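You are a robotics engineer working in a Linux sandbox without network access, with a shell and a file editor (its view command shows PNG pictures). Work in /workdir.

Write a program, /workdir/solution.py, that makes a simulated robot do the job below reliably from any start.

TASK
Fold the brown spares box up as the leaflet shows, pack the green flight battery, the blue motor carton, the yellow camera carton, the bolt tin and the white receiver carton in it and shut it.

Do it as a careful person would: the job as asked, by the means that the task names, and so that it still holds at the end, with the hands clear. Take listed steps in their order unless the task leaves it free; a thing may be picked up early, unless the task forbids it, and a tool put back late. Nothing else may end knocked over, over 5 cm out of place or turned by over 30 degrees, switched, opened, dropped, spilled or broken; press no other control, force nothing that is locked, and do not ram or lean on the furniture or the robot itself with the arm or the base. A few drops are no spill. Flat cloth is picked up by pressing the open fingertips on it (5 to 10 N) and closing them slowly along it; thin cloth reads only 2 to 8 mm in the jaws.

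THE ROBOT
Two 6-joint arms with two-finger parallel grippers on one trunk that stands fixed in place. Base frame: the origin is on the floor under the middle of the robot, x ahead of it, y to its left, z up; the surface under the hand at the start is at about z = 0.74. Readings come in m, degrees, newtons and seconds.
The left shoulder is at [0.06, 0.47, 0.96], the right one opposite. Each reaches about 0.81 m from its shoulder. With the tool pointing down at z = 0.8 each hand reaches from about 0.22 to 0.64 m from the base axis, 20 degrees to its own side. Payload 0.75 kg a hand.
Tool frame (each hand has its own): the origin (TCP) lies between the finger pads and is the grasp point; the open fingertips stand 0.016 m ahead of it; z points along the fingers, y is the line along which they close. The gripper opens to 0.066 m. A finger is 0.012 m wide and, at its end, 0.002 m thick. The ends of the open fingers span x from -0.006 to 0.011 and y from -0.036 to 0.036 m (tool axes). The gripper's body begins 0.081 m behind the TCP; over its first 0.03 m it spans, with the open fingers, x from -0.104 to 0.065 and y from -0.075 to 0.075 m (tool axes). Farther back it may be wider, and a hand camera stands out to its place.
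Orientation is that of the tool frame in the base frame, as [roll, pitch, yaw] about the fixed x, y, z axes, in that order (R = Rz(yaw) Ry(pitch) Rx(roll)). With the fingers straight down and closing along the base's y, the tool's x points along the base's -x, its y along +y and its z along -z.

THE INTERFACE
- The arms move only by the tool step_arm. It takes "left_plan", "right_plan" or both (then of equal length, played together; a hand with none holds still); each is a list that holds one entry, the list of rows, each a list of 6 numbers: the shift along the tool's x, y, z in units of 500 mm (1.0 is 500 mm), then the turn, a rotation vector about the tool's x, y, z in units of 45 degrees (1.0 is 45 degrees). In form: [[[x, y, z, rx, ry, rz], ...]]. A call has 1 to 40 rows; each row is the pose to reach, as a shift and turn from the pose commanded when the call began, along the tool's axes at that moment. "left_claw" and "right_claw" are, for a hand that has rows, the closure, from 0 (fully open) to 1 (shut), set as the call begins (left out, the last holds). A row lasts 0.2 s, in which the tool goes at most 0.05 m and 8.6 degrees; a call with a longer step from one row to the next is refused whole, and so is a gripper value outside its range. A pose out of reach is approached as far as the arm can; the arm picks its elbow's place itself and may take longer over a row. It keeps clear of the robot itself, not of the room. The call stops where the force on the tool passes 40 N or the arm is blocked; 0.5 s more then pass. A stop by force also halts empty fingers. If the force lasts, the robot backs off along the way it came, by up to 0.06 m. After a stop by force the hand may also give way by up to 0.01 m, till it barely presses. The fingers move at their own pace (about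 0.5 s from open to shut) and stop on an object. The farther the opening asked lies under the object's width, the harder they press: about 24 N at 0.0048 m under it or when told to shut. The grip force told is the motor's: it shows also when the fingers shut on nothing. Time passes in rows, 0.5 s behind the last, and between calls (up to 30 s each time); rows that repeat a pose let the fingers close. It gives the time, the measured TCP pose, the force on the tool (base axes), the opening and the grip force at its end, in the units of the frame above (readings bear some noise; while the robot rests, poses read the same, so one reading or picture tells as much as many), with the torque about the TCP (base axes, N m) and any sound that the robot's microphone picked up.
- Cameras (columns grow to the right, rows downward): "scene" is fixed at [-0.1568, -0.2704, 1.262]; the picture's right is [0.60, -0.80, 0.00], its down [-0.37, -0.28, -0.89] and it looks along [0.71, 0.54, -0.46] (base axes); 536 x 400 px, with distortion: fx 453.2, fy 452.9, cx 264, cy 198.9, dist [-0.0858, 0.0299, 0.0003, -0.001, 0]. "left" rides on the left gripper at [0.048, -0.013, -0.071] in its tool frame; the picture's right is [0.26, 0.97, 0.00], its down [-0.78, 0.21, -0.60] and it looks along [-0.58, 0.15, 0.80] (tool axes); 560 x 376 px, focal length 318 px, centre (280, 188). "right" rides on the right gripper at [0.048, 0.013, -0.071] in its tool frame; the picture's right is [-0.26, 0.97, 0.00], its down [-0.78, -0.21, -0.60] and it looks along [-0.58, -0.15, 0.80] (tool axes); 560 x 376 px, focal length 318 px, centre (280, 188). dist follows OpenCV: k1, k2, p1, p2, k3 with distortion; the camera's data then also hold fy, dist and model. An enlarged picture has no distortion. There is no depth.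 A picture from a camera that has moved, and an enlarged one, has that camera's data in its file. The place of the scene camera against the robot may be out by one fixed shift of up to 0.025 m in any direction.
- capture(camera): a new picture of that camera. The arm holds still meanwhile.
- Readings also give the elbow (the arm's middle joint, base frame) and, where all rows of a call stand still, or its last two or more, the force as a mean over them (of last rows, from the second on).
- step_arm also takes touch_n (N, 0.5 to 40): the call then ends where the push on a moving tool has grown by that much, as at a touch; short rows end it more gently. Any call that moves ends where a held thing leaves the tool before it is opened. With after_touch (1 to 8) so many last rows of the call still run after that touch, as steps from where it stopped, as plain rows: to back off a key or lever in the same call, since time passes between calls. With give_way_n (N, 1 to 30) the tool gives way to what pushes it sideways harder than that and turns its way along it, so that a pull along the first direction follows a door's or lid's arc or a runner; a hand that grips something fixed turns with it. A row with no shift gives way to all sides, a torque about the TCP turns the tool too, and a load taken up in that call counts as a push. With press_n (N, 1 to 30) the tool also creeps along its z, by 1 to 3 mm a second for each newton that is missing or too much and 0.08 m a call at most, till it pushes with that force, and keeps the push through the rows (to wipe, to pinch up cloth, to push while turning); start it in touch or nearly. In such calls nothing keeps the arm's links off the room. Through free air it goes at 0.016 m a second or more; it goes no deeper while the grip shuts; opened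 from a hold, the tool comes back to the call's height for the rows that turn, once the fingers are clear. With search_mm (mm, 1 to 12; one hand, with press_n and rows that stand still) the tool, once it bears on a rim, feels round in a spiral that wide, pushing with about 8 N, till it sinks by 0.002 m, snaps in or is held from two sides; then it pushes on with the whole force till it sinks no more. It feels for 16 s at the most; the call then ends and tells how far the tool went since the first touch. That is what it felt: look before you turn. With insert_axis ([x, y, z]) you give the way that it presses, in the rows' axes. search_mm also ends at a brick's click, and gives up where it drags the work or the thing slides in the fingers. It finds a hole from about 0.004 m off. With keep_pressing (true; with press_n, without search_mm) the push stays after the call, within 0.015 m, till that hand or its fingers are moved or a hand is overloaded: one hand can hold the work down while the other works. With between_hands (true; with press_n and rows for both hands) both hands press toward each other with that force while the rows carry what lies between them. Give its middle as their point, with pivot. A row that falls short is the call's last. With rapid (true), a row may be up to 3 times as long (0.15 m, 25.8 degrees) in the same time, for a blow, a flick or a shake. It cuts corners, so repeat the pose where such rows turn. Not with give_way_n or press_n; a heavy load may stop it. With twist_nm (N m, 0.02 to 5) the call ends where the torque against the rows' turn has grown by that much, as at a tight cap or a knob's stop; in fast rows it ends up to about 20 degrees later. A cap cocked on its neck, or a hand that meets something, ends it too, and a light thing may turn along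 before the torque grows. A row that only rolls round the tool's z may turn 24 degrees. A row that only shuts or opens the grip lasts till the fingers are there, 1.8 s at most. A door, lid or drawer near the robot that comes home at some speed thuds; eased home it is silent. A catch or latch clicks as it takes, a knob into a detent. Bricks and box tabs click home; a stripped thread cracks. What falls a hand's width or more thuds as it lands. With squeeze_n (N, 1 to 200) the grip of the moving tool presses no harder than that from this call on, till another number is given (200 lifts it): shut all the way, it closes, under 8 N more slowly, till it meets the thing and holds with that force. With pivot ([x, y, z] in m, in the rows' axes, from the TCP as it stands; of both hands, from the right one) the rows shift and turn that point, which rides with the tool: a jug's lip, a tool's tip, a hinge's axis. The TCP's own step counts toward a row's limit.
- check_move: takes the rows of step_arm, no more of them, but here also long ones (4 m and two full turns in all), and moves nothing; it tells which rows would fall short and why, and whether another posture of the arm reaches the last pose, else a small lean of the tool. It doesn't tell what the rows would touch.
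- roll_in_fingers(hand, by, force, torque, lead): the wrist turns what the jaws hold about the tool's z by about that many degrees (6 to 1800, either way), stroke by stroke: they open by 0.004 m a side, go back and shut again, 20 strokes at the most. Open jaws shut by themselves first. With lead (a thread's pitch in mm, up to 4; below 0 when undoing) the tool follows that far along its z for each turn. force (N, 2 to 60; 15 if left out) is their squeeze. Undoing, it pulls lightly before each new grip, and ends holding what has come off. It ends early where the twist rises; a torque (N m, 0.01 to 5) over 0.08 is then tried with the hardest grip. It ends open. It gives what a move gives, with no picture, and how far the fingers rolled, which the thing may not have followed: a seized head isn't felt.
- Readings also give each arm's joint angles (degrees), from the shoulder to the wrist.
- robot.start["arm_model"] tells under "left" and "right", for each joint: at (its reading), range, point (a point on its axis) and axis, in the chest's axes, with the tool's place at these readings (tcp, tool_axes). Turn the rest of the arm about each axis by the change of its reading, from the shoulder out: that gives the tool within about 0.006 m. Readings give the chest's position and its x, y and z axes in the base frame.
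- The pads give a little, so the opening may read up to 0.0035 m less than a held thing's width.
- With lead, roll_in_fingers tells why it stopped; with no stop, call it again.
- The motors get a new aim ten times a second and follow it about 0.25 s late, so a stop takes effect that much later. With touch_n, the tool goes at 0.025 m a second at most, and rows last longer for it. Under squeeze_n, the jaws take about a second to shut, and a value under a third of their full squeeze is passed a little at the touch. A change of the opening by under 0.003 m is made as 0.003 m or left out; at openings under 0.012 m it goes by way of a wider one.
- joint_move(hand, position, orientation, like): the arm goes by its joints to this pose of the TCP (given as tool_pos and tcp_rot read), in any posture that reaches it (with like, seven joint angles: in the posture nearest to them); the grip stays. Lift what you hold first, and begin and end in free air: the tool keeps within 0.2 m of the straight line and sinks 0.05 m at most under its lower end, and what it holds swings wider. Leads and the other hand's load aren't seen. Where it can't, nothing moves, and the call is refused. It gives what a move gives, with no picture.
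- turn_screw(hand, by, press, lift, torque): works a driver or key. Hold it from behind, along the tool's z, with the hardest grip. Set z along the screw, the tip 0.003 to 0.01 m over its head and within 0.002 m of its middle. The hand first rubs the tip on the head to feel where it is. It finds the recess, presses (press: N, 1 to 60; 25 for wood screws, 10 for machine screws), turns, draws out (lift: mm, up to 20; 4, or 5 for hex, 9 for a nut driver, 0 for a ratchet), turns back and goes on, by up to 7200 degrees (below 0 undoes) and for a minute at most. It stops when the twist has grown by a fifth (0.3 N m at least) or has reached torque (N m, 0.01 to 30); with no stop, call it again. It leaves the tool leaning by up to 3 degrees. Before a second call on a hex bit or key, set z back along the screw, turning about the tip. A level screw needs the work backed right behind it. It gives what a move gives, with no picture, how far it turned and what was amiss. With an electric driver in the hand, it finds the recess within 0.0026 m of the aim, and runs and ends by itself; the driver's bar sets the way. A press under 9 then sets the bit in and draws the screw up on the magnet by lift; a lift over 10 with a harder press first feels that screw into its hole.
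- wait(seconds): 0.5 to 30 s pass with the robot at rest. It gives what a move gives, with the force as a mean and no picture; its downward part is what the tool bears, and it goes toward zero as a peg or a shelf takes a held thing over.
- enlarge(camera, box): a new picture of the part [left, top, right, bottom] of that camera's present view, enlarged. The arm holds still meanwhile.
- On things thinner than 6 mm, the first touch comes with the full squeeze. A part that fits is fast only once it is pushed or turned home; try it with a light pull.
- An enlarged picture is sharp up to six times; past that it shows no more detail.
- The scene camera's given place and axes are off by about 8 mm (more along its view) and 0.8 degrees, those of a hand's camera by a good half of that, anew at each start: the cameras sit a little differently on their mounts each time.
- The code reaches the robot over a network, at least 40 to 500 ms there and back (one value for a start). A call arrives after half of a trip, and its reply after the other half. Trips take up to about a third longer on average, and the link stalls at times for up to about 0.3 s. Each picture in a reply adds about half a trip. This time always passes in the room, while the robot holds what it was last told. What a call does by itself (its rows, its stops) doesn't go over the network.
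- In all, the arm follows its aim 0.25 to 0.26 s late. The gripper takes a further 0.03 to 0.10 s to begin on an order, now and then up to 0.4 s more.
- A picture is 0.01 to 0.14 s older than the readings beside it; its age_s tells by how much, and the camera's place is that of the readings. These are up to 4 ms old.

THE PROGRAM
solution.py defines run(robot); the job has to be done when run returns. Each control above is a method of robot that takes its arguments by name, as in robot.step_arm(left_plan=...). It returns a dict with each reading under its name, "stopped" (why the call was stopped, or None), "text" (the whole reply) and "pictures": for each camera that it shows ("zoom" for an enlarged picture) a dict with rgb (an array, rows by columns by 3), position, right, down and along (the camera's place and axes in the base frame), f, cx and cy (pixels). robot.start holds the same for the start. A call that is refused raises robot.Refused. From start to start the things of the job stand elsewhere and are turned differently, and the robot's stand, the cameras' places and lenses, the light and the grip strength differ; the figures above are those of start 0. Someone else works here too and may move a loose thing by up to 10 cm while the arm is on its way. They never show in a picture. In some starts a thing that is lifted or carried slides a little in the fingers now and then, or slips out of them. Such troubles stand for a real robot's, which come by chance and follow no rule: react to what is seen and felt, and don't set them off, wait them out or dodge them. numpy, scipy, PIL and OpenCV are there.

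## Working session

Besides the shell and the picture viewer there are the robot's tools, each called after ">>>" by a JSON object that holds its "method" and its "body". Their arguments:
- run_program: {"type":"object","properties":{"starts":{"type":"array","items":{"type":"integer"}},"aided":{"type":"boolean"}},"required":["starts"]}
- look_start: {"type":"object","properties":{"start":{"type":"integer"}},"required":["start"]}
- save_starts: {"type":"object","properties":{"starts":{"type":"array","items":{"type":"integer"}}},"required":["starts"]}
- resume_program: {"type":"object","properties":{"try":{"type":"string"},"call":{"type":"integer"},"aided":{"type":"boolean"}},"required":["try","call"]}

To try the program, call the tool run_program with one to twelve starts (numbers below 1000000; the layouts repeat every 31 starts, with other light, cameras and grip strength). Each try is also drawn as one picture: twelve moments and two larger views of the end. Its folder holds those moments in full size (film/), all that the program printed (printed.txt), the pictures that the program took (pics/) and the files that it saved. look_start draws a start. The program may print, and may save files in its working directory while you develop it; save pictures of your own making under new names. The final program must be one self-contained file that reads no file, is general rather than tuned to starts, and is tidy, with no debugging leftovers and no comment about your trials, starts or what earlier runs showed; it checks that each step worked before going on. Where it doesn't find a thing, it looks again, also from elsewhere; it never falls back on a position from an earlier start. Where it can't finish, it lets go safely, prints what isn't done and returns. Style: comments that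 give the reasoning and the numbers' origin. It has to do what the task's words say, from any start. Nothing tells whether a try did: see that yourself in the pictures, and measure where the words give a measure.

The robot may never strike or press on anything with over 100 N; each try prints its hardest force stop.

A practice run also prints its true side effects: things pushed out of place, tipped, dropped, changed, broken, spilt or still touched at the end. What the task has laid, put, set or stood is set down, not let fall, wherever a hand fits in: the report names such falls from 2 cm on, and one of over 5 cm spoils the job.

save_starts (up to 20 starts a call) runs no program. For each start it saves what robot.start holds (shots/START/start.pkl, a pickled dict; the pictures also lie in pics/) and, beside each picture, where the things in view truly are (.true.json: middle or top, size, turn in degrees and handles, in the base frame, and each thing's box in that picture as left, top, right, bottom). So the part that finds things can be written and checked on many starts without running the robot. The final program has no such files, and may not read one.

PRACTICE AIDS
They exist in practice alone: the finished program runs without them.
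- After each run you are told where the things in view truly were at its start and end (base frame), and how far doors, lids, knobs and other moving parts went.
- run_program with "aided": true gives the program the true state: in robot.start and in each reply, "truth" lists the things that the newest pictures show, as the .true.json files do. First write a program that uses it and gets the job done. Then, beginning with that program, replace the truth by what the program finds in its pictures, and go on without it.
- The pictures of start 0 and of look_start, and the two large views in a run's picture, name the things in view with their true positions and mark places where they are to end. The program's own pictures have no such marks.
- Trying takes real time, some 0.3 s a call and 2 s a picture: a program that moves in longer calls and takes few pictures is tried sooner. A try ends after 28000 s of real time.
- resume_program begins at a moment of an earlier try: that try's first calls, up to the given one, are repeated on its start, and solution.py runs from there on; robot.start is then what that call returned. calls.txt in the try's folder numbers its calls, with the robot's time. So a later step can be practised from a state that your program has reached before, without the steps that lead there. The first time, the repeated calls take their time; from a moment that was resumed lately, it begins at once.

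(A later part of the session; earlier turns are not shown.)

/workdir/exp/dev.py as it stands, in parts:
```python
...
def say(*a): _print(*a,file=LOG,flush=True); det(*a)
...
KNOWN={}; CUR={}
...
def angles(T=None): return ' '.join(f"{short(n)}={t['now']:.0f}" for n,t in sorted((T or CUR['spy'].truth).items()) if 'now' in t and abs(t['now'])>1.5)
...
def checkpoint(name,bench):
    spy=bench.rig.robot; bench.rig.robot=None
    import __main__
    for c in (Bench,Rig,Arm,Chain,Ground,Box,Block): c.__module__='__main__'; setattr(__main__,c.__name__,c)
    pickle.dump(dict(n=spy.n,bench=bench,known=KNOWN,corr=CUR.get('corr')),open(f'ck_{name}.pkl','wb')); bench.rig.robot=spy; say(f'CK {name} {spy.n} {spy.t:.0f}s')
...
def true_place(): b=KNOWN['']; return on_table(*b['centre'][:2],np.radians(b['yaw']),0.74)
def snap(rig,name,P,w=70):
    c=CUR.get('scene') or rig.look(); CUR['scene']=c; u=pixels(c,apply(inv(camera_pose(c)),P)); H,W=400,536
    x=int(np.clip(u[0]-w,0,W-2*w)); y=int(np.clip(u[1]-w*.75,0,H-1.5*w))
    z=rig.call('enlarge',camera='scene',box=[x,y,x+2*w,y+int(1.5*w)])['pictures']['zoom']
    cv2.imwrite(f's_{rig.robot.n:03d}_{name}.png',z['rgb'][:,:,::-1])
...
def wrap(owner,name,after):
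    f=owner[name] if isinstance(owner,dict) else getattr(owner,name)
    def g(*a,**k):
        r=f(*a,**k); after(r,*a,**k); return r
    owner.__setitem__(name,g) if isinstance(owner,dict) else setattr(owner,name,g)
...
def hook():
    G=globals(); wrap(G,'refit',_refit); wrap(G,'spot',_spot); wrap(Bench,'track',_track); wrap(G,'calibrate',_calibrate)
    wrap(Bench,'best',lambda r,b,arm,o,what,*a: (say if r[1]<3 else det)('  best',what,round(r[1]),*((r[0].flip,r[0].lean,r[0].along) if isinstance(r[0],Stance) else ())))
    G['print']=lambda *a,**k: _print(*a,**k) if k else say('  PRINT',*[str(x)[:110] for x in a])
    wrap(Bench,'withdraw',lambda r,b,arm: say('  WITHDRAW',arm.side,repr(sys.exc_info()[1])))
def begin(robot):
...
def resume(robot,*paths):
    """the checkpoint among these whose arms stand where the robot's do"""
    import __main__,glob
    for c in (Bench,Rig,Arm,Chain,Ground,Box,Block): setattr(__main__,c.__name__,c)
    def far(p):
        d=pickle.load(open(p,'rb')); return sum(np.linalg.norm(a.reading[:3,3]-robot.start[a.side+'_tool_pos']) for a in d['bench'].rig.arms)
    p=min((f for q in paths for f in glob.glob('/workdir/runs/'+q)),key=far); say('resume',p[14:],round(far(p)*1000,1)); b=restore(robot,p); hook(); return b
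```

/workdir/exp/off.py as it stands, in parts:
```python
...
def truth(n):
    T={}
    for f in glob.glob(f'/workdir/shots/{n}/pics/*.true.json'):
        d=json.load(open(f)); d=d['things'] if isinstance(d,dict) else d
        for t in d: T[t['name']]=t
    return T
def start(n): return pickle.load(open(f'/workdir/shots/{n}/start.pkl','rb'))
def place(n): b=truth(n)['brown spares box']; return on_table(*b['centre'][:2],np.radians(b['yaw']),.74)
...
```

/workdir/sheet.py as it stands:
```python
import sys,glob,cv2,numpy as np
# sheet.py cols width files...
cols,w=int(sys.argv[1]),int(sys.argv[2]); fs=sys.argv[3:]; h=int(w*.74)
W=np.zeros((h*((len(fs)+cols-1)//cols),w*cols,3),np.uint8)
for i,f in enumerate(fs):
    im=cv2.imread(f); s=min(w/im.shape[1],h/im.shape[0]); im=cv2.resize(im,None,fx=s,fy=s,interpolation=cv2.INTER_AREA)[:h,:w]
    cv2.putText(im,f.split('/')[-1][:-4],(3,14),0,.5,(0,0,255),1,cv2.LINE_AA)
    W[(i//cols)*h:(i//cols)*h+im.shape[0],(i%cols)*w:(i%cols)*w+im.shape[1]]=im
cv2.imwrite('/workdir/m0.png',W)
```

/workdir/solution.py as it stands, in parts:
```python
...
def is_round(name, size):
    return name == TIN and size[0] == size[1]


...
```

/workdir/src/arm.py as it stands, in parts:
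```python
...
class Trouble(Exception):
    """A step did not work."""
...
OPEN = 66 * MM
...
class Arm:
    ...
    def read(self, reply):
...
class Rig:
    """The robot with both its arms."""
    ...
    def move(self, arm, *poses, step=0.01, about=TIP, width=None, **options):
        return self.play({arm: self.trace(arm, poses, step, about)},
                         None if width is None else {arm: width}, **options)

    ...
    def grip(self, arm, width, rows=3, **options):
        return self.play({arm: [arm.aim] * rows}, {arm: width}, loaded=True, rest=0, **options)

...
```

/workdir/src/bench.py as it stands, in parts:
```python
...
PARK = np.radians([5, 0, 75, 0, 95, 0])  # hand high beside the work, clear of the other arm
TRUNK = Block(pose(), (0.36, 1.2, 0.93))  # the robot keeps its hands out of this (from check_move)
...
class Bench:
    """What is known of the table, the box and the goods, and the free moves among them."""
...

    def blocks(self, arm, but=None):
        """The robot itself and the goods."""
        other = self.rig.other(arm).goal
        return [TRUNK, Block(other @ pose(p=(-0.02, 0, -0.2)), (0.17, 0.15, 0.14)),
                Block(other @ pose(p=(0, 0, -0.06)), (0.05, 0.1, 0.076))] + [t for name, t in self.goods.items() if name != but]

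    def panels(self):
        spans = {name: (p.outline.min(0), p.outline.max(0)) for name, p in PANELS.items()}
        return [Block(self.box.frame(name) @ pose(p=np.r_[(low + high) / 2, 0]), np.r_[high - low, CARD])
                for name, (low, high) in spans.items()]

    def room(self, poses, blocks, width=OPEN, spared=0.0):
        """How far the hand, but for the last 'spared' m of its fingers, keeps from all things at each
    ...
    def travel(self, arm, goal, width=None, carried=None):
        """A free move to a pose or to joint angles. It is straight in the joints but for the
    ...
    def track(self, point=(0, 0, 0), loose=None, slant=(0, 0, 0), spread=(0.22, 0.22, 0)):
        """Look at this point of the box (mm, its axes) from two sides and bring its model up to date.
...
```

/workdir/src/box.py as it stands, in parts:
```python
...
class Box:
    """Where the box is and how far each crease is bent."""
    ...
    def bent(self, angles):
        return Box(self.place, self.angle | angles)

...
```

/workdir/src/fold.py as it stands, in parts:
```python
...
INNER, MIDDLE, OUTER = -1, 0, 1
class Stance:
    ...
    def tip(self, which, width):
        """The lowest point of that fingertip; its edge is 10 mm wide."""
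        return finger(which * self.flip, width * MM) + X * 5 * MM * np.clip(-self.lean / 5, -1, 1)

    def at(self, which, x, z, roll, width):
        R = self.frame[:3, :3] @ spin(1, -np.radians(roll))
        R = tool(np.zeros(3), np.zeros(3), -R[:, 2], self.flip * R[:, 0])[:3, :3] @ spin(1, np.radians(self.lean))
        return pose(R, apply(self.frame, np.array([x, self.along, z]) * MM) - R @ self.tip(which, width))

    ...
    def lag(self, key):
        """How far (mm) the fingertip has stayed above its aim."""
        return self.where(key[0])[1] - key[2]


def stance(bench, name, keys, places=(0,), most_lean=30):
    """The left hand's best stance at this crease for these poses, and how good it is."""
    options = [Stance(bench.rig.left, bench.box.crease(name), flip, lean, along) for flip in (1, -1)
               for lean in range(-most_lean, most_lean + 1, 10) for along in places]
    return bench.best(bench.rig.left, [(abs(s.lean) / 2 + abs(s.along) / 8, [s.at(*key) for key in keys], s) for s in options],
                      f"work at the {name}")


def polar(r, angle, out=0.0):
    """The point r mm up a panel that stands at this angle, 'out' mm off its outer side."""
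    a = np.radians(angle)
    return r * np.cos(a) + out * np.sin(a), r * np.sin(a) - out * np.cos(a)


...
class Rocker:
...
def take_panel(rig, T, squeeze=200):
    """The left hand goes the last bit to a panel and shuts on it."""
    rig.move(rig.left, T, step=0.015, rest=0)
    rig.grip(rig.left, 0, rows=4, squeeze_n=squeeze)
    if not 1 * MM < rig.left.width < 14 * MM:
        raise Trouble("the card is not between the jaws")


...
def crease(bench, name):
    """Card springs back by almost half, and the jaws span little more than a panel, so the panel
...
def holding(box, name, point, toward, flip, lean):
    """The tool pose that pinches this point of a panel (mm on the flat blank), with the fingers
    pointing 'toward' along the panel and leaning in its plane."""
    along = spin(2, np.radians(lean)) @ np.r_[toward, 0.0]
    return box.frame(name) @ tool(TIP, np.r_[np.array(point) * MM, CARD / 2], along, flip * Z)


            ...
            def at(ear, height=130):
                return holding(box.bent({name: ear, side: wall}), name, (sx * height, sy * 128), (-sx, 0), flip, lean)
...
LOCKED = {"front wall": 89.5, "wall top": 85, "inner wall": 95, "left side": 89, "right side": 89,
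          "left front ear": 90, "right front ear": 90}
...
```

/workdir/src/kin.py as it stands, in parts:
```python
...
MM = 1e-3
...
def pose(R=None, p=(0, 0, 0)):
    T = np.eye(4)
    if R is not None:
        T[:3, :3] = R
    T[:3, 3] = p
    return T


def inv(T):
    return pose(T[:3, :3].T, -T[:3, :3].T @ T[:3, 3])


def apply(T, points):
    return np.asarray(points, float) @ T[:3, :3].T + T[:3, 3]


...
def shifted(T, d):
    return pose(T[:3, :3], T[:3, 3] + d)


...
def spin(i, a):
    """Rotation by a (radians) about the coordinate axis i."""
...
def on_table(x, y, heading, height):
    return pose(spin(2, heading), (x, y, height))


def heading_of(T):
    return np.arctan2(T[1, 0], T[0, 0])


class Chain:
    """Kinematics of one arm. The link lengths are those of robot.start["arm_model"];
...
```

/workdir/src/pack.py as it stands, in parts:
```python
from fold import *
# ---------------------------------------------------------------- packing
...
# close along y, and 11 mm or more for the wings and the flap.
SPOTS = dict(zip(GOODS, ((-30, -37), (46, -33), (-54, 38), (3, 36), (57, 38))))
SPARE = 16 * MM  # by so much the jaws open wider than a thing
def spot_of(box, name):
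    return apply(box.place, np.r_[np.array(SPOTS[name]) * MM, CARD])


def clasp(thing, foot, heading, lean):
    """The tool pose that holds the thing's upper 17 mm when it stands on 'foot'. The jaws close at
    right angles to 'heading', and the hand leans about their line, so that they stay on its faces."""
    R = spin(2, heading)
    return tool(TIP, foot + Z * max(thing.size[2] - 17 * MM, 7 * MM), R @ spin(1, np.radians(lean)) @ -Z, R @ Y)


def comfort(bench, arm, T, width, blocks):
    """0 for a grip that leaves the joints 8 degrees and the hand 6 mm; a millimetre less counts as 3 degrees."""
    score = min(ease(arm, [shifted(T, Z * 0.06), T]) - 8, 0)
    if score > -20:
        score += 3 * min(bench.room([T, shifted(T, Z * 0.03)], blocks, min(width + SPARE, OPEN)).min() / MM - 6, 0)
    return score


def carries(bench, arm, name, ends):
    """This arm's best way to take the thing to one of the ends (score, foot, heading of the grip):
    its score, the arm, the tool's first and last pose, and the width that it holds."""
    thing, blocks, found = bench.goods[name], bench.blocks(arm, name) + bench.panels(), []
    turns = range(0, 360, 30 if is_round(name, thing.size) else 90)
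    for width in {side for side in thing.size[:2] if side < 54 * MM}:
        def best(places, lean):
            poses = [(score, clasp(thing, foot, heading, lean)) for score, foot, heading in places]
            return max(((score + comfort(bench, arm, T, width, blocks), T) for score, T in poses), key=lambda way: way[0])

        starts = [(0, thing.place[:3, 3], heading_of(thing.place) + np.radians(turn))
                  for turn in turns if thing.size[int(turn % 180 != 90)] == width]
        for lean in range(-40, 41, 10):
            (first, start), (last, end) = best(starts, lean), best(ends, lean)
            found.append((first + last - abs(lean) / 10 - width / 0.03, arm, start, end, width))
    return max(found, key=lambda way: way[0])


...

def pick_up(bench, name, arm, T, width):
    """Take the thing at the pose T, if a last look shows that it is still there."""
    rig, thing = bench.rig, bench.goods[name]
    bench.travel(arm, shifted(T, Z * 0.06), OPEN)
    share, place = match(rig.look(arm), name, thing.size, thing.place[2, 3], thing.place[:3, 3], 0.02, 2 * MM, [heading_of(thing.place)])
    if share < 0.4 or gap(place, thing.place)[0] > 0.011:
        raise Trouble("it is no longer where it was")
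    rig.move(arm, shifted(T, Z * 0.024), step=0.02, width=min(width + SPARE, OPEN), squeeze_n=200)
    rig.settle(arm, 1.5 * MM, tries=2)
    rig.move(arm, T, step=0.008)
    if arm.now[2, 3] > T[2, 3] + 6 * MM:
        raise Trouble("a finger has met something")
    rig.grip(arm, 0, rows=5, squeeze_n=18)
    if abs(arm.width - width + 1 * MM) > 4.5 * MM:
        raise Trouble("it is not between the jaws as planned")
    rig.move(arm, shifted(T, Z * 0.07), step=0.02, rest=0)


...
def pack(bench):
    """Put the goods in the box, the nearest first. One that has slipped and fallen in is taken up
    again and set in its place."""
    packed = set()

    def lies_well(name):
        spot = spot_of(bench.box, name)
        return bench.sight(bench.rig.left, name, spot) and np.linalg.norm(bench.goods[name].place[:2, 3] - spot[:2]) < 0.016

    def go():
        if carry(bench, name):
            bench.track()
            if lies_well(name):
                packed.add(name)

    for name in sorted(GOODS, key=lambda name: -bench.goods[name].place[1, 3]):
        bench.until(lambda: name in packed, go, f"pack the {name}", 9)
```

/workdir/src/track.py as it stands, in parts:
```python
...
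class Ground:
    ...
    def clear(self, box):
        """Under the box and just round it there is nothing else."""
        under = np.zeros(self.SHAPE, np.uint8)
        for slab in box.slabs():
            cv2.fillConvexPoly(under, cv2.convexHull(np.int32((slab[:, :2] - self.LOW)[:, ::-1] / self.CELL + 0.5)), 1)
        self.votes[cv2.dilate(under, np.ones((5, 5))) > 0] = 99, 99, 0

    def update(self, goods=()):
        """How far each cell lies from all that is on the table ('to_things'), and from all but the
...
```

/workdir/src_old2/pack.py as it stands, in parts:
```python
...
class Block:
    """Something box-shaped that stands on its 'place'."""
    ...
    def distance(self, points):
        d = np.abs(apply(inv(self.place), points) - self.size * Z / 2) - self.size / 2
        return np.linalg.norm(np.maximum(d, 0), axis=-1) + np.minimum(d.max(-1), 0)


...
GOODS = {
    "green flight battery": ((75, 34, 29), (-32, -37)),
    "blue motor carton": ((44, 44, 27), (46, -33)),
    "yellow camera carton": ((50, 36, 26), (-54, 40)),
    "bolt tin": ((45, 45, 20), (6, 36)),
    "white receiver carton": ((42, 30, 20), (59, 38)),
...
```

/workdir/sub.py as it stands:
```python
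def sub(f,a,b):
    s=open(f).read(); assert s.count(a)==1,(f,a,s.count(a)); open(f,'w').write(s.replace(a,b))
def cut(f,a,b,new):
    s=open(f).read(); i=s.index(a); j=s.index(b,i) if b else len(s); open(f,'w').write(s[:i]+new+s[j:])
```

```bash
cd /workdir && cat exp/off.py && python3 - <<'EOF'
from sub import *
cut('src/pack.py','def carries(','def pick_up(','''def best_carry(bench, arm, name, thing, ends):
    """This arm's best way to take the thing to one of the ends (score, foot, heading of the grip):
    its score, the arm, the tool's first and last pose, and the width that it holds."""
    blocks, found = bench.blocks(arm, name, alone=True) + bench.panels(), []
    turns = range(0, 360, 30 if is_round(name, thing.size) else 90)

    def best(places, lean, width):
        poses = [(score, clasp(thing, foot, heading, lean)) for score, foot, heading in places]
        return max(((score + comfort(bench, arm, T, width, blocks), T) for score, T in poses), key=lambda way: way[0])

    for width in {side for side in thing.size[:2] if side < 54 * MM}:
        starts = [(0, thing.place[:3, 3], heading_of(thing.place) + np.radians(turn))
                  for turn in turns if thing.size[int(turn % 180 != 90)] == width]
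        for lean in range(-40, 41, 10):
            (first, start), (last, end) = best(starts, lean, width), best(ends, lean, width)
            found.append((first + last - abs(lean) / 10 - width / 0.03, arm, start, end, width))
    return max(found, key=lambda way: way[0])


def relays(bench, name):
    """Free places between the arms, where the right hand can leave a thing for the left one: on the
    bare table, or where another has stood. The best reached come first."""
    ground, radius = bench.ground, np.hypot(*bench.goods[name].size[:2]) / 2
    blocks = bench.blocks(bench.rig.left, name, alone=True) + bench.panels()
    feet = [np.array([x, y, ground.height]) for x in np.arange(0.36, 0.5, 0.03) for y in np.arange(-0.15, 0.16, 0.025)]
    feet = [foot for foot in feet if ground.at(ground.to_things, foot) > radius] + bench.vacated
    feet = [foot for foot in feet if min(block.distance(foot) for block in blocks) > radius + 0.018]
    return sorted(feet, key=lambda foot: foot[0] + 1.5 * abs(foot[1]))[:8]


def next_carry(bench, name):
    """Only the left hand reaches into the box. Where it reaches the thing badly, the right one helps;
    it leaves the gripped width along x, so that both hands can lean toward it."""
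    (left, right), thing = bench.rig.arms, bench.goods[name]
    inside = [(0, spot_of(bench.box, name), heading_of(bench.box.place) + turn) for turn in (0, np.pi)]
    ways = [best_carry(bench, left, name, thing, inside)]
    if ways[0][0] < -8 and (feet := relays(bench, name)):
        onward = [best_carry(bench, left, name, Block(pose(spin(2, np.pi / 2), foot), thing.size), inside)[0] for foot in feet]
        ways.append(best_carry(bench, right, name, thing, [(score, foot, k * np.pi / 2) for score, foot in zip(onward, feet) for k in (-1, 1)]))
    score, *way = max(ways, key=lambda way: way[0])
    if score < -45:
        raise Trouble(f"no hand finds a grip on the {name}")
    return way


''')
cut('src/bench.py','    def blocks(','    def panels(','''    def blocks(self, arm, but=None, alone=False):
        """The goods and the robot itself; 'alone', without the other hand, which can make room."""
        other = self.rig.other(arm).goal
        hand = [Block(other @ pose(p=(-0.02, 0, -0.2)), (0.17, 0.15, 0.14)), Block(other @ pose(p=(0, 0, -0.06)), (0.05, 0.1, 0.076))]
        return [TRUNK] + [t for name, t in self.goods.items() if name != but] + ([] if alone else hand)

''')
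EOF
sed -i 's/from fold import \*/from pack import */' exp/dev.py; cat build.py
```

```text
# offline helpers
import sys,json,pickle,glob
sys.path[:0]=['/workdir/src']
from survey import *
np.set_printoptions(precision=2,suppress=True,linewidth=200)
def load_shot(png):
    s=json.load(open(png.replace('.png','.json'))); s['rgb']=cv2.imread(png)[:,:,::-1].copy(); return s
def posed(arm,s):
    s['q']=arm.chain.inverse(camera_pose(s)@inv(arm.told_mount)); s['pose']=arm.true(s['q'])@arm.mount
    points=hand_points(OPEN); s['open']=np.ones(s['rgb'].shape[:2],np.uint8)
    s['open']-=cv2.dilate(painted(s,[apply(arm.true(s['q']),points[(k*points[:,1]>0)&(points[:,2]>-.06)]) for k in (-1,1)]),np.ones((13,13))); return s
def truth(n):
    T={}
    for f in glob.glob(f'/workdir/shots/{n}/pics/*.true.json'):
        d=json.load(open(f)); d=d['things'] if isinstance(d,dict) else d
        for t in d: T[t['name']]=t
    return T
def start(n): return pickle.load(open(f'/workdir/shots/{n}/start.pkl','rb'))
def place(n): b=truth(n)['brown spares box']; return on_table(*b['centre'][:2],np.radians(b['yaw']),.74)
def load_ck(path):
    import __main__
    for c in (Bench,Rig,Arm,Chain,Ground,Box,Block): setattr(__main__,c.__name__,c)
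    return pickle.load(open(path,'rb'))
import sys,re
# usage: build.py part1.py part2.py ... -> solution.py
out=[]
for f in sys.argv[1:]:
    t=open(f).read()
    t=re.sub(r'(?m)^from \w+ import \*.*\n','',t)
    out.append(t)
open('/workdir/solution.py','w').write('\n\n'.join(out))
```

```bash
cd /workdir && cat > exp/o9.py <<'EOF'
exec(open('/workdir/exp/off.py').read())
from pack import *
import time
class FR:
    def __init__(s,n): s.start=start(n)
ANG=LOCKED|{'left back ear':78,'right back ear':78,'left lid wing':69,'right lid wing':69,'lid flap':72}
_b=best_carry
import pack as P
for n in range(int(sys.argv[1]),int(sys.argv[2])):
    T=truth(n); bench=Bench(Rig(FR(n))); t0=time.time()
    by=T['brown spares box']['centre'][1]; y=max(by,.34 if n in (26,22,12,16,19,24) else .41)
    bench.box=Box(on_table(.42,y,np.radians(178),.74),ANG)
    g=bench.ground; g.votes[:]=9,9,0
    b=T['picking board']; B=Block(on_table(*b['centre'][:2],np.radians(b['yaw']),.74),b['size']); g.votes[B.distance(g.points)<.002]=9,0,9
    miss=[k for k in GOODS if k not in T]
    for k in GOODS:
        if k in T: bench.goods[k]=Block(on_table(*T[k]['centre'][:2],np.radians(T[k]['yaw']),.746),np.array(GOODS[k][0])*MM)
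    g.update(bench.goods.values()); out=[]
    sc=[]
    def spy(*a): r=_b(*a); sc.append(r); return r
    P.best_carry=spy
    for k in sorted(bench.goods,key=lambda k:-bench.goods[k].place[1,3]):
        s=k[0]
        for leg in range(3):
            sc.clear(); th=bench.goods[k]
            try: arm,st,en,w=next_carry(bench,k)
            except Trouble as e: s+='!!'; del bench.goods[k]; break
            score=[r[0] for r in sc if r[3] is en][0]
            s+=f" {arm.side[0].upper()}{score:.0f}/{np.degrees(np.arccos(-st[2,2])):.0f}"+(f"({en[0,3]*100:.0f},{en[1,3]*100:.0f})" if arm.side=='right' else '')
            if g.at(g.board,th.place[:3,3]): bench.vacated.append(th.place[:3,3])
            th.place=en@inv(st)@th.place
            if arm.side=='left': break
        out.append(s)
    print(n,f"{b['centre'][1]:.2f}",' | '.join(out),*miss,f'{time.time()-t0:.0f}s',flush=True)
EOF
(python3 exp/o9.py 0 16 > /tmp/a.txt 2>&1 &  python3 exp/o9.py 16 31 > /tmp/b.txt 2>&1; wait); cat /tmp/a.txt /tmp/b.txt | cut -c1-200
```

```text
0 -0.11 w R-25/40(36,-1) L-1/0 | b R-13/0(36,-0) L-12/0 | g R-7/10(36,-1) L-5/0 | b R-5/20(36,-0) L-2/0 | y R-2/0(36,-0) L-1/0 11s
1 -0.19 w R-3/10(36,0) L-1/0 | g R-6/0(36,-0) L-5/0 | b R-13/0(36,-0) L-12/0 | b R-3/0(36,-0) L-2/0 | y R-2/0(36,-0) L-1/0 11s
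2 -0.21 w R-5/10(36,-1) L-1/0 | b R-13/0(36,-0) L-12/0 | g R-6/0(36,-0) L-5/0 | b R-3/0(36,-0) L-2/0 | y R-2/0(36,-0) L-1/0 11s
Traceback (most recent call last):
  File "/workdir/exp/o9.py", line 14, in <module>
    b=T['picking board']; B=Block(on_table(*b['centre'][:2],np.radians(b['yaw']),.74),b['size']); g.votes[B.distance(g.points)<.002]=9,0,9
      ~^^^^^^^^^^^^^^^^^
KeyError: 'picking board'
16 -0.26 b R-17/0(36,-5) L-15/10 | w R-6/10(36,-3) L-2/10 | g R-13/0(36,-5) L-12/10 | y R-3/0(36,-5) L-2/10 | b R-4/0(36,-5) L-2/10 11s
17 -0.23 w R-3/10(36,-1) L-1/0 | b R-13/0(36,-0) L-12/0 | g R-6/0(36,-0) L-5/0 | b R-3/0(36,-0) L-2/0 | y R-2/0(36,-0) L-1/0 11s
18 -0.19 w R-6/10(36,-1) L-1/0 | g R-6/0(36,-0) L-5/0 | b R-13/0(36,-0) L-12/0 | b R-3/0(36,-0) L-2/0 | y R-2/0(36,-0) L-1/0 11s
19 -0.26 b R-17/0(36,-5) L-15/10 | w R-5/20(36,-3) L-2/10 | g R-13/0(36,-5) L-12/10 | y R-3/0(36,-5) L-2/10 | b R-4/0(36,-5) L-2/10 10s
20 -0.14 b R-13/0(36,-0) L-12/0 | w R-6/40(36,-1) L-1/0 | g R-6/0(36,-0) L-5/0 | y R-2/0(36,-0) L-1/0 | b R-3/0(36,-0) L-2/0 10s
21 -0.17 b R-13/0(36,-0) L-12/0 | w R-4/20(36,-0) L-1/0 | g R-6/0(36,-0) L-5/0 | y R-2/0(36,-0) L-1/0 | b R-3/0(36,-0) L-2/0 11s
22 -0.29 w R-4/10(36,-3) L-2/10 | g R-13/0(36,-5) L-12/10 | b R-17/0(36,-5) L-15/10 | b R-4/0(36,-5) L-2/10 | y R-3/0(36,-5) L-2/10 10s
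23 -0.24 b R-13/0(36,-0) L-12/0 | g R-6/0(36,-0) L-5/0 | w R-5/30(36,-0) L-1/0 | y R-2/0(36,-0) L-1/0 | b R-3/0(36,-0) L-2/0 11s
24 -0.25 b R-4/0(36,-5) L-2/10 | y R-3/0(36,-5) L-2/10 | g R-13/0(36,-5) L-12/10 | w R-3/0(36,-3) L-2/10 | b R-17/0(36,-5) L-15/10 10s
25 -0.19 b R-13/0(36,-0) L-12/0 | w R-5/30(36,-0) L-1/0 | g R-6/0(36,-0) L-5/0 | y R-2/0(36,-0) L-1/0 | b R-3/0(36,-0) L-2/0 11s
26 -0.31 b R-17/0(36,-5) L-15/10 | w R-3/0(36,-3) L-2/10 | g R-13/0(36,-5) L-12/10 | y R-3/0(36,-5) L-2/10 | b R-4/0(36,-5) L-2/10 10s
27 -0.11 b R-13/0(36,-0) L-12/0 | w R-7/40(36,-1) L-1/0 | g R-7/10(36,3) L-5/0 | y R-2/0(36,-0) L-1/0 | b R-3/0(36,-0) L-2/0 10s
28 -0.18 b R-3/0(36,-0) L-2/0 | y R-2/0(36,-0) L-1/0 | w R-2/0(36,-0) L-1/0 | g R-6/0(36,-0) L-5/0 | b R-14/10(36,0) L-12/0 11s
29 -0.08 w R-19/30(36,-1) L-1/0 | g R-7/10(36,3) L-5/0 | b R-14/10(36,3) L-12/0 | b R-4/10(36,2) L-2/0 | y R-3/10(36,3) L-1/0 8s
30 -0.20 w R-3/10(36,-1) L-1/0 | b R-13/0(36,-0) L-12/0 | g R-6/0(36,-0) L-5/0 | y R-2/0(36,-0) L-1/0 | b R-3/0(36,-0) L-2/0 11s
```

```bash
cd /workdir && sed -i 's/((-30, -37), (46, -33), (-54, 38), (3, 36), (57, 38))/((-30, -33), (46, -28), (-54, 38), (3, 38), (57, 40))/' src/pack.py && python3 - <<'EOF'
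from sub import *
sub('exp/o9.py',"b=T['picking board'];","b=T.get('picking board') or dict(centre=np.mean([T[k]['centre'] for k in GOODS if k in T],0),yaw=90,size=(.13,.3,.006));")
EOF
cat > /tmp/t.py <<'EOF'
exec(open('/workdir/exp/off.py').read())
for n in (0,29,20,27):
    T=truth(n); print(n,[(k[0],T[k]['centre'][:2],T[k]['yaw']) for k in GOODS if k in T])
print(np.degrees(Chain('left',start(0)).limits))
EOF
python3 /tmp/t.py; (python3 exp/o9.py 3 10 > /tmp/a.txt 2>&1 &  python3 exp/o9.py 10 17 > /tmp/b.txt 2>&1; wait); cat /tmp/a.txt /tmp/b.txt | cut -c1-200
```

```text
0 [('g', [0.514, -0.094], -82.0), ('b', [0.384, -0.093], -81.0), ('y', [0.454, -0.137], -90.0), ('b', [0.58, -0.135], -85.0), ('w', [0.618, -0.067], -91.0)]
29 [('g', [0.47, -0.066], -77.0), ('b', [0.339, -0.077], -76.0), ('y', [0.413, -0.115], -85.0), ('b', [0.539, -0.101], -80.0), ('w', [0.571, -0.03], -86.0)]
20 [('g', [0.488, -0.131], -94.0), ('b', [0.36, -0.104], -93.0), ('y', [0.42, -0.162], -102.0), ('b', [0.544, -0.185], -97.0), ('w', [0.595, -0.126], -103.0)]
27 [('g', [0.468, -0.098], -91.0), ('b', [0.339, -0.079], -90.0), ('y', [0.401, -0.133], -99.0), ('b', [0.527, -0.149], -94.0), ('w', [0.575, -0.087], -100.0)]
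[[-175.  175.]
 [-104.   70.]
 [   2.  178.]
 [-175.  175.]
 [-105.  126.]
 [-175.  175.]]
3 -0.23 w R-9/20(36,-0) L-1/0 | g R-2/0(36,-0) L-1/0 | b R-3/0(36,-0) L-1/0 | b R-4/10(36,0) L-2/0 | y R-2/0(36,-0) L-1/0 13s
4 -0.09 b L-3/10 | w R-13/40(36,1) L-1/0 | g R-6/30(45,2) L-2/10 | y R-3/10(36,3) L-1/0 | b R-4/10(36,3) L-2/0 8s
5 -0.16 w R-18/30(36,-1) L-1/0 | b R-3/0(36,-0) L-1/0 | g R-2/0(36,-0) L-1/0 | y R-2/0(36,-0) L-1/0 | b R-4/10(36,0) L-2/0 11s
6 -0.11 b R-3/0(36,-0) L-1/0 | w R-11/40(36,-1) L-1/0 | g R-3/10(36,3) L-1/0 | y R-2/0(36,-0) L-1/0 | b R-4/10(36,0) L-2/0 11s
7 -0.23 w R-3/10(36,0) L-1/0 | g R-2/0(36,-0) L-1/0 | b R-3/0(36,-0) L-1/0 | b R-3/0(36,-0) L-2/0 | y R-2/0(36,-0) L-1/0 12s
8 -0.18 b R-3/0(36,-0) L-1/0 | w R-4/20(36,-0) L-1/0 | g R-2/0(36,-0) L-1/0 | y R-2/0(36,-0) L-1/0 | b R-3/0(36,-0) L-2/0 12s
9 -0.12 b R-3/0(36,-0) L-1/0 | w R-9/40(36,-1) L-1/0 | g R-3/10(36,3) L-1/0 | y R-2/0(36,-0) L-1/0 | b R-4/10(36,0) L-2/0 11s
10 -0.18 w R-6/20(36,-0) L-1/0 | g R-2/0(36,-0) L-1/0 | b R-3/0(36,-0) L-1/0 | b R-3/0(36,-0) L-2/0 | y R-2/0(36,-0) L-1/0 12s
11 -0.14 w R-8/20(36,-0) L-1/0 | g R-2/0(36,-0) L-1/0 | b R-3/0(36,-0) L-1/0 | b R-3/0(36,-0) L-2/0 | y R-2/0(36,-0) L-1/0 13s
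12 -0.26 b R-5/0(36,-5) L-3/10 | w R-4/10(36,-3) L-2/10 | g R-3/0(36,-5) L-2/10 | y R-3/0(36,-5) L-2/10 | b R-4/0(36,-5) L-2/10 11s
13 -0.17 b R-3/0(36,-0) L-2/0 | y R-2/0(36,-0) L-1/0 | g R-2/0(36,-0) L-1/0 | b R-4/10(36,0) L-1/0 | w R-2/0(36,-0) L-1/0 12s
14 -0.10 b L-2/10 | w R-5/30(36,-0) L-1/0 | g R-3/10(36,3) L-1/0 | y R-2/0(36,-0) L-1/0 | b R-3/0(36,-0) L-2/0 10s
15 -0.20 b R-3/0(36,-0) L-1/0 | w R-14/40(36,-1) L-1/0 | g R-2/0(36,-0) L-1/0 | y R-2/0(36,-0) L-1/0 | b R-4/10(36,0) L-2/0 14s
16 -0.26 b R-5/0(36,-5) L-3/10 | w R-6/10(36,-3) L-3/10 | g R-3/0(36,-5) L-2/10 | y R-3/0(36,-5) L-2/10 | b R-4/0(36,-5) L-2/10 10s
```

```bash
cd /workdir && sed -i 's/key=lambda name: -bench.goods\[name\].place\[1, 3\]/key=lambda name: bench.goods[name].place[0, 3]/' src/pack.py && sed -i 's/key=lambda k:-bench.goods\[k\].place\[1,3\]/key=lambda k:bench.goods[k].place[0,3]/; s/for n in range(int(sys.argv\[1\]),int(sys.argv\[2\])):/for n in map(int,sys.argv[1:]):/' exp/o9.py && (python3 exp/o9.py 0 4 5 6 9 > /tmp/a.txt 2>&1 &  python3 exp/o9.py 15 29 27 20 3 > /tmp/b.txt 2>&1; wait); cat /tmp/a.txt /tmp/b.txt | cut -c1-200
```

```text
0 -0.11 b R-3/0(36,-0) L-1/0 | y R-2/0(36,-0) L-1/0 | g R-3/10(36,-1) L-1/0 | b R-5/20(36,-0) L-2/0 | w R-16/40(36,-1) L-1/0 11s
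4 -0.09 b L-3/10 | y R-3/10(36,3) L-1/0 | g R-4/10(36,-5) L-2/10 | b R-4/10(36,3) L-2/0 | w R-13/40(36,1) L-1/0 9s
5 -0.16 b R-3/0(36,-0) L-1/0 | y R-2/0(36,-0) L-1/0 | g R-2/0(36,-0) L-1/0 | b R-4/10(36,0) L-2/0 | w R-9/40(36,-1) L-1/0 12s
6 -0.11 b R-3/0(36,-0) L-1/0 | y R-2/0(36,-0) L-1/0 | g R-3/10(36,3) L-1/0 | b R-4/10(36,0) L-2/0 | w R-11/40(36,-1) L-1/0 12s
9 -0.12 b R-3/0(36,-0) L-1/0 | y R-2/0(36,-0) L-1/0 | g R-3/10(36,3) L-1/0 | b R-4/10(36,0) L-2/0 | w R-9/40(36,-1) L-1/0 12s
15 -0.20 b R-3/0(36,-0) L-1/0 | y R-2/0(36,-0) L-1/0 | g R-2/0(36,-0) L-1/0 | b R-4/10(36,0) L-2/0 | w R-7/40(36,-1) L-1/0 12s
29 -0.08 b L-6/10 | y R-3/10(36,3) L-1/0 | g R-3/10(36,3) L-1/0 | b R-4/10(36,2) L-2/0 | w R-12/40(36,-1) L-1/0 9s
27 -0.11 b L-7/10 | y R-2/0(36,-0) L-1/0 | g R-3/10(36,3) L-1/0 | b R-3/0(36,-0) L-2/0 | w R-7/40(36,-1) L-1/0 10s
20 -0.14 b R-3/0(36,-0) L-1/0 | y R-2/0(36,-0) L-1/0 | g R-2/0(36,-0) L-1/0 | b R-3/0(36,-0) L-2/0 | w R-6/40(36,-1) L-1/0 13s
3 -0.23 b R-3/0(36,-0) L-1/0 | y R-2/0(36,-0) L-1/0 | g R-2/0(36,-0) L-1/0 | b R-4/10(36,0) L-2/0 | w R-5/20(36,-1) L-1/0 13s
```

```bash
cd /workdir && cat > src/shut.py <<'EOF'
from pack import *
# ---------------------------------------------------------------- shutting

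def with_lid(box, wall, lid, flap):
    return box.bent({"back wall": wall, "lid": lid, "lid flap": flap})


def lift_lid(bench):
    """No finger gets under the flat lid, so the flap is the handle with which the back wall is creased.
    The goods hold the floor down meanwhile. The lid's weight brings it back to about 25 degrees."""
    rig, arm, box = bench.rig, bench.rig.left, bench.box
    wall, lid = box.angle["back wall"], box.angle["lid"]

    def poses(flip, lean):
        def at(wall, lid, flap, reach=333):
            return holding(with_lid(box, wall, lid, flap), "lid flap", (0, reach), (0, -1), flip, lean)
        up = [at(*key) for key in ((15, 8, 78), (30, 10, 68), (45, 11, 60), (60, 12, 54), (75, 13, 50), (90, 16, 48))]
        return [at(wall, lid, 84, 385), at(wall, lid, 84), *up, at(70, 10, 56), at(50, 7, 64), at(28, 4, 74), at(28, 4, 74, 385)]

    above, held, *turn, away = bench.best(arm, [(abs(a) / 4, poses(f, a), poses(f, a)) for f in (1, -1) for a in range(-30, 31, 10)],
                                          "take the flap", 30 * MM)[0]
    bench.travel(arm, above, 46 * MM)
    take_panel(rig, held)
    rig.move(arm, *turn, step=0.016)
    rig.grip(arm, 40 * MM, rows=2)
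    rig.move(arm, away, step=0.02, rest=0)
    bench.box = with_lid(box, 25, 4, box.angle["lid flap"])


def close_lid(bench):
    """The rear fingertip hooks behind the lid's corner and sweeps it over. Then the jaws close on that
    corner like a fork, which bends the flap in, and carry it down till the flap is behind the front wall."""
    rig, box = bench.rig, bench.box
    wall, lid = box.angle["back wall"], box.angle["lid"]

    def on_lid(wall, lid, along, flap=0):
        """The outer face 'along' mm beyond the flap's crease, as a stance at the front wall counts."""
        frame = with_lid(box, wall, lid, flap).frame("lid flap" if along > 0 else "lid")
        return apply(inv(box.crease("front wall")) @ frame, np.array([0, 315.5 + along, 0]) * MM)[::2] / MM

    def split(slope):
        """Back wall and lid for this slope of the lid. In new card the back wall's crease gives first."""
        now = min(wall + (slope - wall - lid) * (1 if lid < 20 else 0.6), 90)
        return now, slope - now

    sweep = []
    for slope in np.linspace(wall + lid, 95, 6) if wall + lid < 90 else [wall + lid]:
        roll = 12 * max(95 - slope, 0) / 70
        sweep.append((INNER, *on_lid(*split(slope), 0) + polar(22, roll - 90), roll, 66))
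    sweep += [(INNER, *on_lid(*split(slope), -19), roll, 66)
              for slope, roll in ((110, 5), (120, 10), (130, 15), (140, 20), (147, 22)) if slope > wall + lid]
    sweep.append((INNER, *on_lid(*split(149), -40), 8, 66))
    start = [(INNER, sweep[0][1] - 30, sweep[0][2] + 90, 12, 66), (INNER, sweep[0][1] - 22, sweep[0][2], 12, 66)]
    tuck = []
    for *angles, flap in ((89, 61, 68), (88, 64, 80), (87, 67, 92), (86, 70, 104), (85, 74, 112), (85, 78, 110), (85, 81, 107), (85, 84, 104)):
        rear, front = on_lid(*angles, -39), on_lid(*angles, 35 - len(tuck) * 0.6, flap)
        dx, dz = front - rear
        tuck.append((INNER, *rear, np.degrees(np.arctan2(dz, dx)), min(np.hypot(dx, dz), 66)))
    press = [(INNER, *on_lid(90, angle, -40), 3, 66) for angle in (83, 86, 89, 90.5)]
    st = stance(bench, "front wall", start + sweep[::2] + tuck[::2] + press[-1:], most_lean=10)[0]
    bench.travel(st.arm, st.at(*start[0]), OPEN)
    st.go(rig, start[1], 0.02)
    rig.move(st.arm, *[st.at(*key) for key in sweep], step=0.012, about=st.tip(INNER, 66), rest=0)
    for key in tuck:
        st.go(rig, key, 0.004, width=key[4] * MM, squeeze_n=7, rest=0)
    st.go(rig, (*tuck[-1][:3], 3, 66), 0.004, width=OPEN, squeeze_n=200, rest=0)
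    for key in press:
        st.go(rig, key, 0.004)
        if st.lag(key) > 4:
            break
    rig.move(st.arm, shifted(st.arm.goal, Z * 0.02), shifted(st.arm.goal, Z * 0.12), step=0.015)
    bench.box = with_lid(box, 89, 90, 88).bent({"left lid wing": 88, "right lid wing": 88})
EOF
echo "src/kin.py src/lens.py src/arm.py src/see.py src/box.py src/track.py src/goods.py src/bench.py src/survey.py src/fold.py src/pack.py src/shut.py" > parts.txt
sed -i 's/^from pack import \*/from shut import */' exp/dev.py
python3 - <<'EOF'
from sub import *
sub('exp/dev.py',"    wrap(Bench,'withdraw'","""    def _carry(r,bench,name):
        t=KNOWN[name]; p=apply(inv(true_place()),t['centre'])*1000; say(f"  {CUR['spy'].n} {CUR['spy'].t:.0f}s carried {name.split()[1]} {r} in box {p.round()} yaw {(t['yaw']-KNOWN['']['yaw']+45)%90-45:.0f}")
    wrap(G,'carry',_carry)
    wrap(G,'match',lambda r,shot,name,size,foot,around,*a: sys._getframe(2).f_code.co_name=='pick_up' and say(f"   hover {r[0]:.2f} {(r[1][:2,3]-around[:2])*1000}"))
    wrap(Bench,'withdraw'""")
EOF
cat > exp/e48.py <<'EOF'
from dev import *
@guarded
def run(robot):
    bench=resume(robot,'081_*/ck_w.pkl'); bench.vacated=[]; rig=bench.rig
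    pack(bench); checkpoint('p',bench)
    lift_lid(bench); say(angles()); bench.track((0,190,60),{'back wall':(0,90),'lid':(0,90)},spread=(.45,.1,0)); checkpoint('l',bench)
    close_lid(bench); say(angles()); P=bench.box.place[:3,3]+[0,0,.04]
    bench.travel(rig.left,PARK); snap(rig,'end',P); say(angles())
    bench.track((0,0,40),{'lid':(40,93)},spread=(.6,.3,0))
EOF
./b exp/e48.py
```

```text
(no output)
```

>>> {"method": "resume_program", "body": {"try": "081_start24", "call": 569, "aided": true}}

```text
start 24: the program ran to its end; ended at 1728 s after 345 calls; force stops 0; side effects: none; picture: runs/082_start24/film.png
truly, at the start (base frame, m): brown spares box middle [0.415, 0.201, 0.741], turned 169.0 degrees; green flight battery middle [0.404, -0.264, 0.76], turned 88.0 degrees; brown spares box inside top [0.415, 0.199, 0.743], turned 169.0 degrees; blue motor carton middle [0.533, -0.286, 0.759], turned 89.0 degrees; yellow camera carton middle [0.471, -0.231, 0.759], turned 80.0 degrees; bolt tin middle [0.346, -0.213, 0.756], turned 85.0 degrees; white receiver carton middle [0.297, -0.273, 0.756], turned 79.0 degrees; picking board middle [0.419, -0.253, 0.743], turned 85.0 degrees; brown spares box lid flap middle [0.353, -0.13, 0.741], turned to 0.0 degrees (shut 90.0, open 0.0); brown spares box back wall middle [0.393, 0.085, 0.741], turned to -0.0 degrees (shut 90.0, open 0.0); brown spares box right back ear middle [0.274, 0.108, 0.741], turned to 0.0 degrees (shut 90.0, open 0.0); brown spares box left lid wing middle [0.482, -0.048, 0.741], turned to 0.0 degrees (shut 90.0, open 0.0); brown spares box lid middle [0.373, -0.025, 0.741], turned to 0.0 degrees (shut 90.0, open 0.0); brown spares box right side middle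 [0.295, 0.223, 0.741], turned to 0.0 degrees (shut 90.0, open 0.0); brown spares box right lid wing middle [0.262, -0.007, 0.741], turned to 0.0 degrees (shut 90.0, open 0.0); brown spares box left back ear middle [0.513, 0.064, 0.741], turned to 0.0 degrees (shut 90.0, open 0.0)
truly, at the end (base frame, m): brown spares box middle [0.413, 0.338, 0.741], turned 174.0 degrees; green flight battery middle [0.404, -0.264, 0.76], turned 89.0 degrees; blue motor carton middle [0.533, -0.286, 0.759], turned 90.0 degrees; yellow camera carton middle [0.471, -0.231, 0.759], turned 81.0 degrees; bolt tin middle [0.406, 0.304, 0.753], turned 79.0 degrees; white receiver carton middle [0.355, 0.305, 0.753], turned -6.0 degrees; folded orange t-shirt middle [0.444, 0.582, 0.771], turned -89.0 degrees; folded orange t-shirt middle [0.452, 0.587, 0.75], turned -91.0 degrees; brown spares box wall top middle [0.422, 0.426, 0.793], turned to 81.2 degrees (shut 90.0, open 0.0); brown spares box front wall middle [0.422, 0.429, 0.767], turned to 89.5 degrees (shut 90.0, open 0.0); brown spares box inner wall middle [0.421, 0.422, 0.768], turned to 97.8 degrees (shut 90.0, open 0.0); brown spares box left side middle [0.509, 0.328, 0.767], turned to 88.8 degrees (shut 90.0, open 0.0); orange club t-shirt middle [0.778, 0.57, 0.775], its own corners (two of the hem, then the upper outer ends) [[0.697, 0.574, 0.742], [0.773, 0.593, 0.741], [0.794, 0.472, 0.741], [0.717, 0.643, 0.743]], the middle of its top edge [0.869, 0.517, 0.742], 17% lying open; brown spares box right side middle [0.316, 0.348, 0.767], turned to 89.5 degrees (shut 90.0, open 0.0); brown spares box left back ear middle [0.472, 0.237, 0.768], turned to 77.3 degrees (shut 90.0, open 0.0); purple antenna middle [0.539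, -0.46, 0.773], turned -90.0 degrees
truly, parts that move: brown spares box lid flap turns from 90 (shut) to 0 (open) degrees: 0 at the start, -0.1 to 135.4 on the way, 72.3 at the end; brown spares box back wall turns from 90 (shut) to 0 (open) degrees: -0 at the start, -1.6 to 0.1 on the way, 0 at the end; brown spares box right back ear turns from 90 (shut) to 0 (open) degrees: 0 at the start, -5.8 to 130.7 on the way, 79.1 at the end; brown spares box left lid wing turns from 90 (shut) to 0 (open) degrees: 0 at the start, -0.1 to 129.2 on the way, 69.7 at the end; brown spares box lid turns from 90 (shut) to 0 (open) degrees: 0 at the start, -0.1 to 2 on the way, -0 at the end; brown spares box right side turns from 90 (shut) to 0 (open) degrees: 0 at the start, 0 to 90 on the way, 89.5 at the end; brown spares box right lid wing turns from 90 (shut) to 0 (open) degrees: 0 at the start, -0.1 to 129.7 on the way, 68.7 at the end; brown spares box left back ear turns from 90 (shut) to 0 (open) degrees: 0 at the start, -7.3 to 130.8 on the way, 77.3 at the end
```

```bash
cd /workdir; W=140 ./lg 082 24 | cut -c1-130 | head -70
```

```text
resume 081_start24/ck_w.pkl 0.4
 572 1070s spot white 0.96 e [-4. -2. 0.] -1 @[ 297. -273. 756.]
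 hover 0.90 [ 0. -2.]
 586 1104s carried receiver False in box [ 13. 371. 10.] yaw 7
 589 1114s spot white 1.00 e [-2.1 -0.3 0. ] -1 @[361. -30. 750.]
 hover 0.88 [ 0. -2.]
 604 1141s carried receiver True in box [54. 39. 13.] yaw 0
 608 1148s fit 0.97 e 1,-1,-0.5 @410,344,174
 610 1152s spot white 0.96 e [-1.1 -1.1 3. ] 0 @[355. 305. 753.]
 612 1160s spot bolt 0.93 e [-3.7 -2.2 0. ] 4 @[ 346. -213. 756.]
 hover 0.86 [0. 0.]
 626 1186s carried tin False in box [ 13. 370. 10.] yaw 2
 629 1194s spot bolt 0.87 e [-2.1 -2.3 0. ] 4 @[361. -29. 750.]
 629 1194s spot bolt 0.00 
 629 1194s spot bolt 0.00 
 hover 0.84 [0. 2.]
 645 1226s carried tin True in box [ 3. 35. 13.] yaw -5
 649 1232s fit 0.98 e 1,-1,-0.5 @410,344,174
 651 1235s spot bolt 0.66 e [-4.4 -2.3 3. ] 11 @[406. 304. 753.]
 651 1235s spot bolt 0.00 
 651 1235s spot bolt 0.00 
 653 1240s spot bolt 0.66 e [-4.2 -2.2 3. ] 11 @[406. 304. 753.]
 653 1240s spot bolt 0.00 
 653 1240s spot bolt 0.00 
 657 1245s spot bolt 0.68 e [-4.2 -2.2 3. ] 11 @[406. 304. 753.]
 657 1245s spot bolt 0.54 e [-39.2 -1.2 3. ] 44 @[406. 304. 753.]
 657 1245s spot bolt 0.54 e [-39.2 -1.2 3. ] 44 @[406. 304. 753.]
 661 1253s spot bolt 0.58 e [ -43.9 -456.4 -3. ] 11 @[406. 304. 753.]
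 661 1253s spot bolt 0.00 
 661 1253s spot bolt 0.00 
 676 1282s spot bolt 0.69 e [-3.9 -1.4 3. ] 11 @[406. 304. 753.]
 676 1282s spot bolt 0.00 
 676 1282s spot bolt 0.00 
 680 1290s spot bolt 0.67 e [-3.9 -2.4 3. ] 11 @[406. 304. 753.]
 680 1290s spot bolt 0.56 e [-38.9 -2.4 3. ] 41 @[406. 304. 753.]
 680 1290s spot bolt 0.56 e [-38.9 -2.4 3. ] 41 @[406. 304. 753.]
 684 1296s spot bolt 0.68 e [-3.9 -1.4 3. ] 11 @[406. 304. 753.]
 684 1296s spot bolt 0.55 e [-39.9 -0.4 3. ] 41 @[406. 304. 753.]
 684 1296s spot bolt 0.55 e [-39.9 -0.4 3. ] 41 @[406. 304. 753.]
 PRINT pack the bolt tin: the bolt tin could not be found
 692 1310s spot bolt 0.68 e [-3.2 -1.2 3. ] 11 @[406. 304. 753.]
 692 1310s spot bolt 0.00 
 692 1310s spot bolt 0.00 
 696 1316s spot bolt 0.68 e [-3.2 -1.2 3. ] 11 @[406. 304. 753.]
 696 1316s spot bolt 0.00 
 696 1316s spot bolt 0.00 
 700 1324s spot bolt 0.51 e [ -41.9 -452.4 -3. ] 11 @[406. 304. 753.]
 700 1324s spot bolt 0.00 
 700 1324s spot bolt 0.00 
 715 1353s spot bolt 0.68 e [-3.9 -1.4 3. ] 11 @[406. 304. 753.]
 715 1353s spot bolt 0.00 
 715 1353s spot bolt 0.00 
 721 1363s spot bolt 0.65 e [-5.9 -2.4 3. ] 11 @[406. 304. 753.]
 721 1363s spot bolt 0.00 
 721 1363s spot bolt 0.00 
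 725 1371s spot bolt 0.67 e [-3.9 -1.4 3. ] 11 @[406. 304. 753.]
 725 1371s spot bolt 0.00 
 725 1371s spot bolt 0.00 
 PRINT pack the bolt tin: the bolt tin could not be found
 731 1384s spot bolt 0.65 e [-5.2 -1.2 3. ] 11 @[406. 304. 753.]
 731 1384s spot bolt 0.00 
 731 1384s spot bolt 0.00 
 735 1389s spot bolt 0.65 e [-5.2 -2.2 3. ] 11 @[406. 304. 753.]
 735 1389s spot bolt 0.00 
 735 1389s spot bolt 0.00 
 739 1397s spot bolt 0.00 
 739 1397s spot bolt 0.54 e [ -39.9 -454.4 -3. ] -4 @[406. 304. 753.]
 739 1397s spot bolt 0.54 e [ -39.9 -454.4 -3. ] -4 @[406. 304. 753.]
 758 1432s spot bolt 0.65 e [-5.9 -2.4 3. ] 11 @[406. 304. 753.]
 758 1432s spot bolt 0.00 
```

```bash
cd /workdir && ls runs/082_start24/pics | head -30 | tr '\n' ' '; grep -n "capture" runs/082_start24/calls.txt | tail -n +1 | awk 'NR>=85 && NR<=110' | cut -c1-80 | tr '\n' ';'; tail -3 runs/082_start24/calls.txt
```

```text
628_left.json 628_left.png 631_right.json 631_right.png 635_right.json 635_right.png 649_left.json 649_left.png 651_left.json 651_left.png 667_left.json 667_left.png 669_left.json 669_left.png 671_left.json 671_left.png 673_right.json 673_right.png 675_right.json 675_right.png 690_left.json 690_left.png 693_left.json 693_left.png 709_left.json 709_left.png 711_left.json 711_left.png 713_left.json 713_left.png 447:447 859.5 s capture;469:469 893.2 s capture;471:471 895.4 s capture;483:483 916.2 s capture;485:485 918.6 s capture;500:500 943.9 s capture;502:502 946.3 s capture;510:510 967.4 s capture;512:512 970.8 s capture;514:514 974.6 s capture;516:516 977.2 s capture;536:536 1006.1 s capture;538:538 1008.7 s capture;550:550 1029.2 s capture;552:552 1032.4 s capture;567:567 1058.3 s capture;569:569 1061.5 s capture;572:572 1070.1 s capture;575:575 1083.7 s capture;589:589 1113.8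 s capture;591:591 1120.2 s capture;606:606 1144.1 s capture;608:608 1148.2 s capture;610:610 1152.0 s capture;612:612 1159.8 s capture;614:614 1166.4 s capture;912 1724.3 s capture
913 1727.6 s step_arm
914 1727.8 s capture
```

```bash
cd /workdir && python3 sheet.py 3 430 runs/082_start24/pics/{631_right,635_right,649_left,651_left,671_left,675_right,693_left,711_left,713_left}.png; cat runs/082_start24/pics/713_left.json | head -c 400
```

```text
{"position": [0.4194, 0.3053, 0.9742], "right": [-0.9974, -0.064, -0.0327], "down": [-0.0662, 0.9952, 0.0716], "along": [0.028, 0.0735, -0.9969], "f": 318.3, "cx": 280.0, "cy": 188.0, "age_s": 0.026}
```

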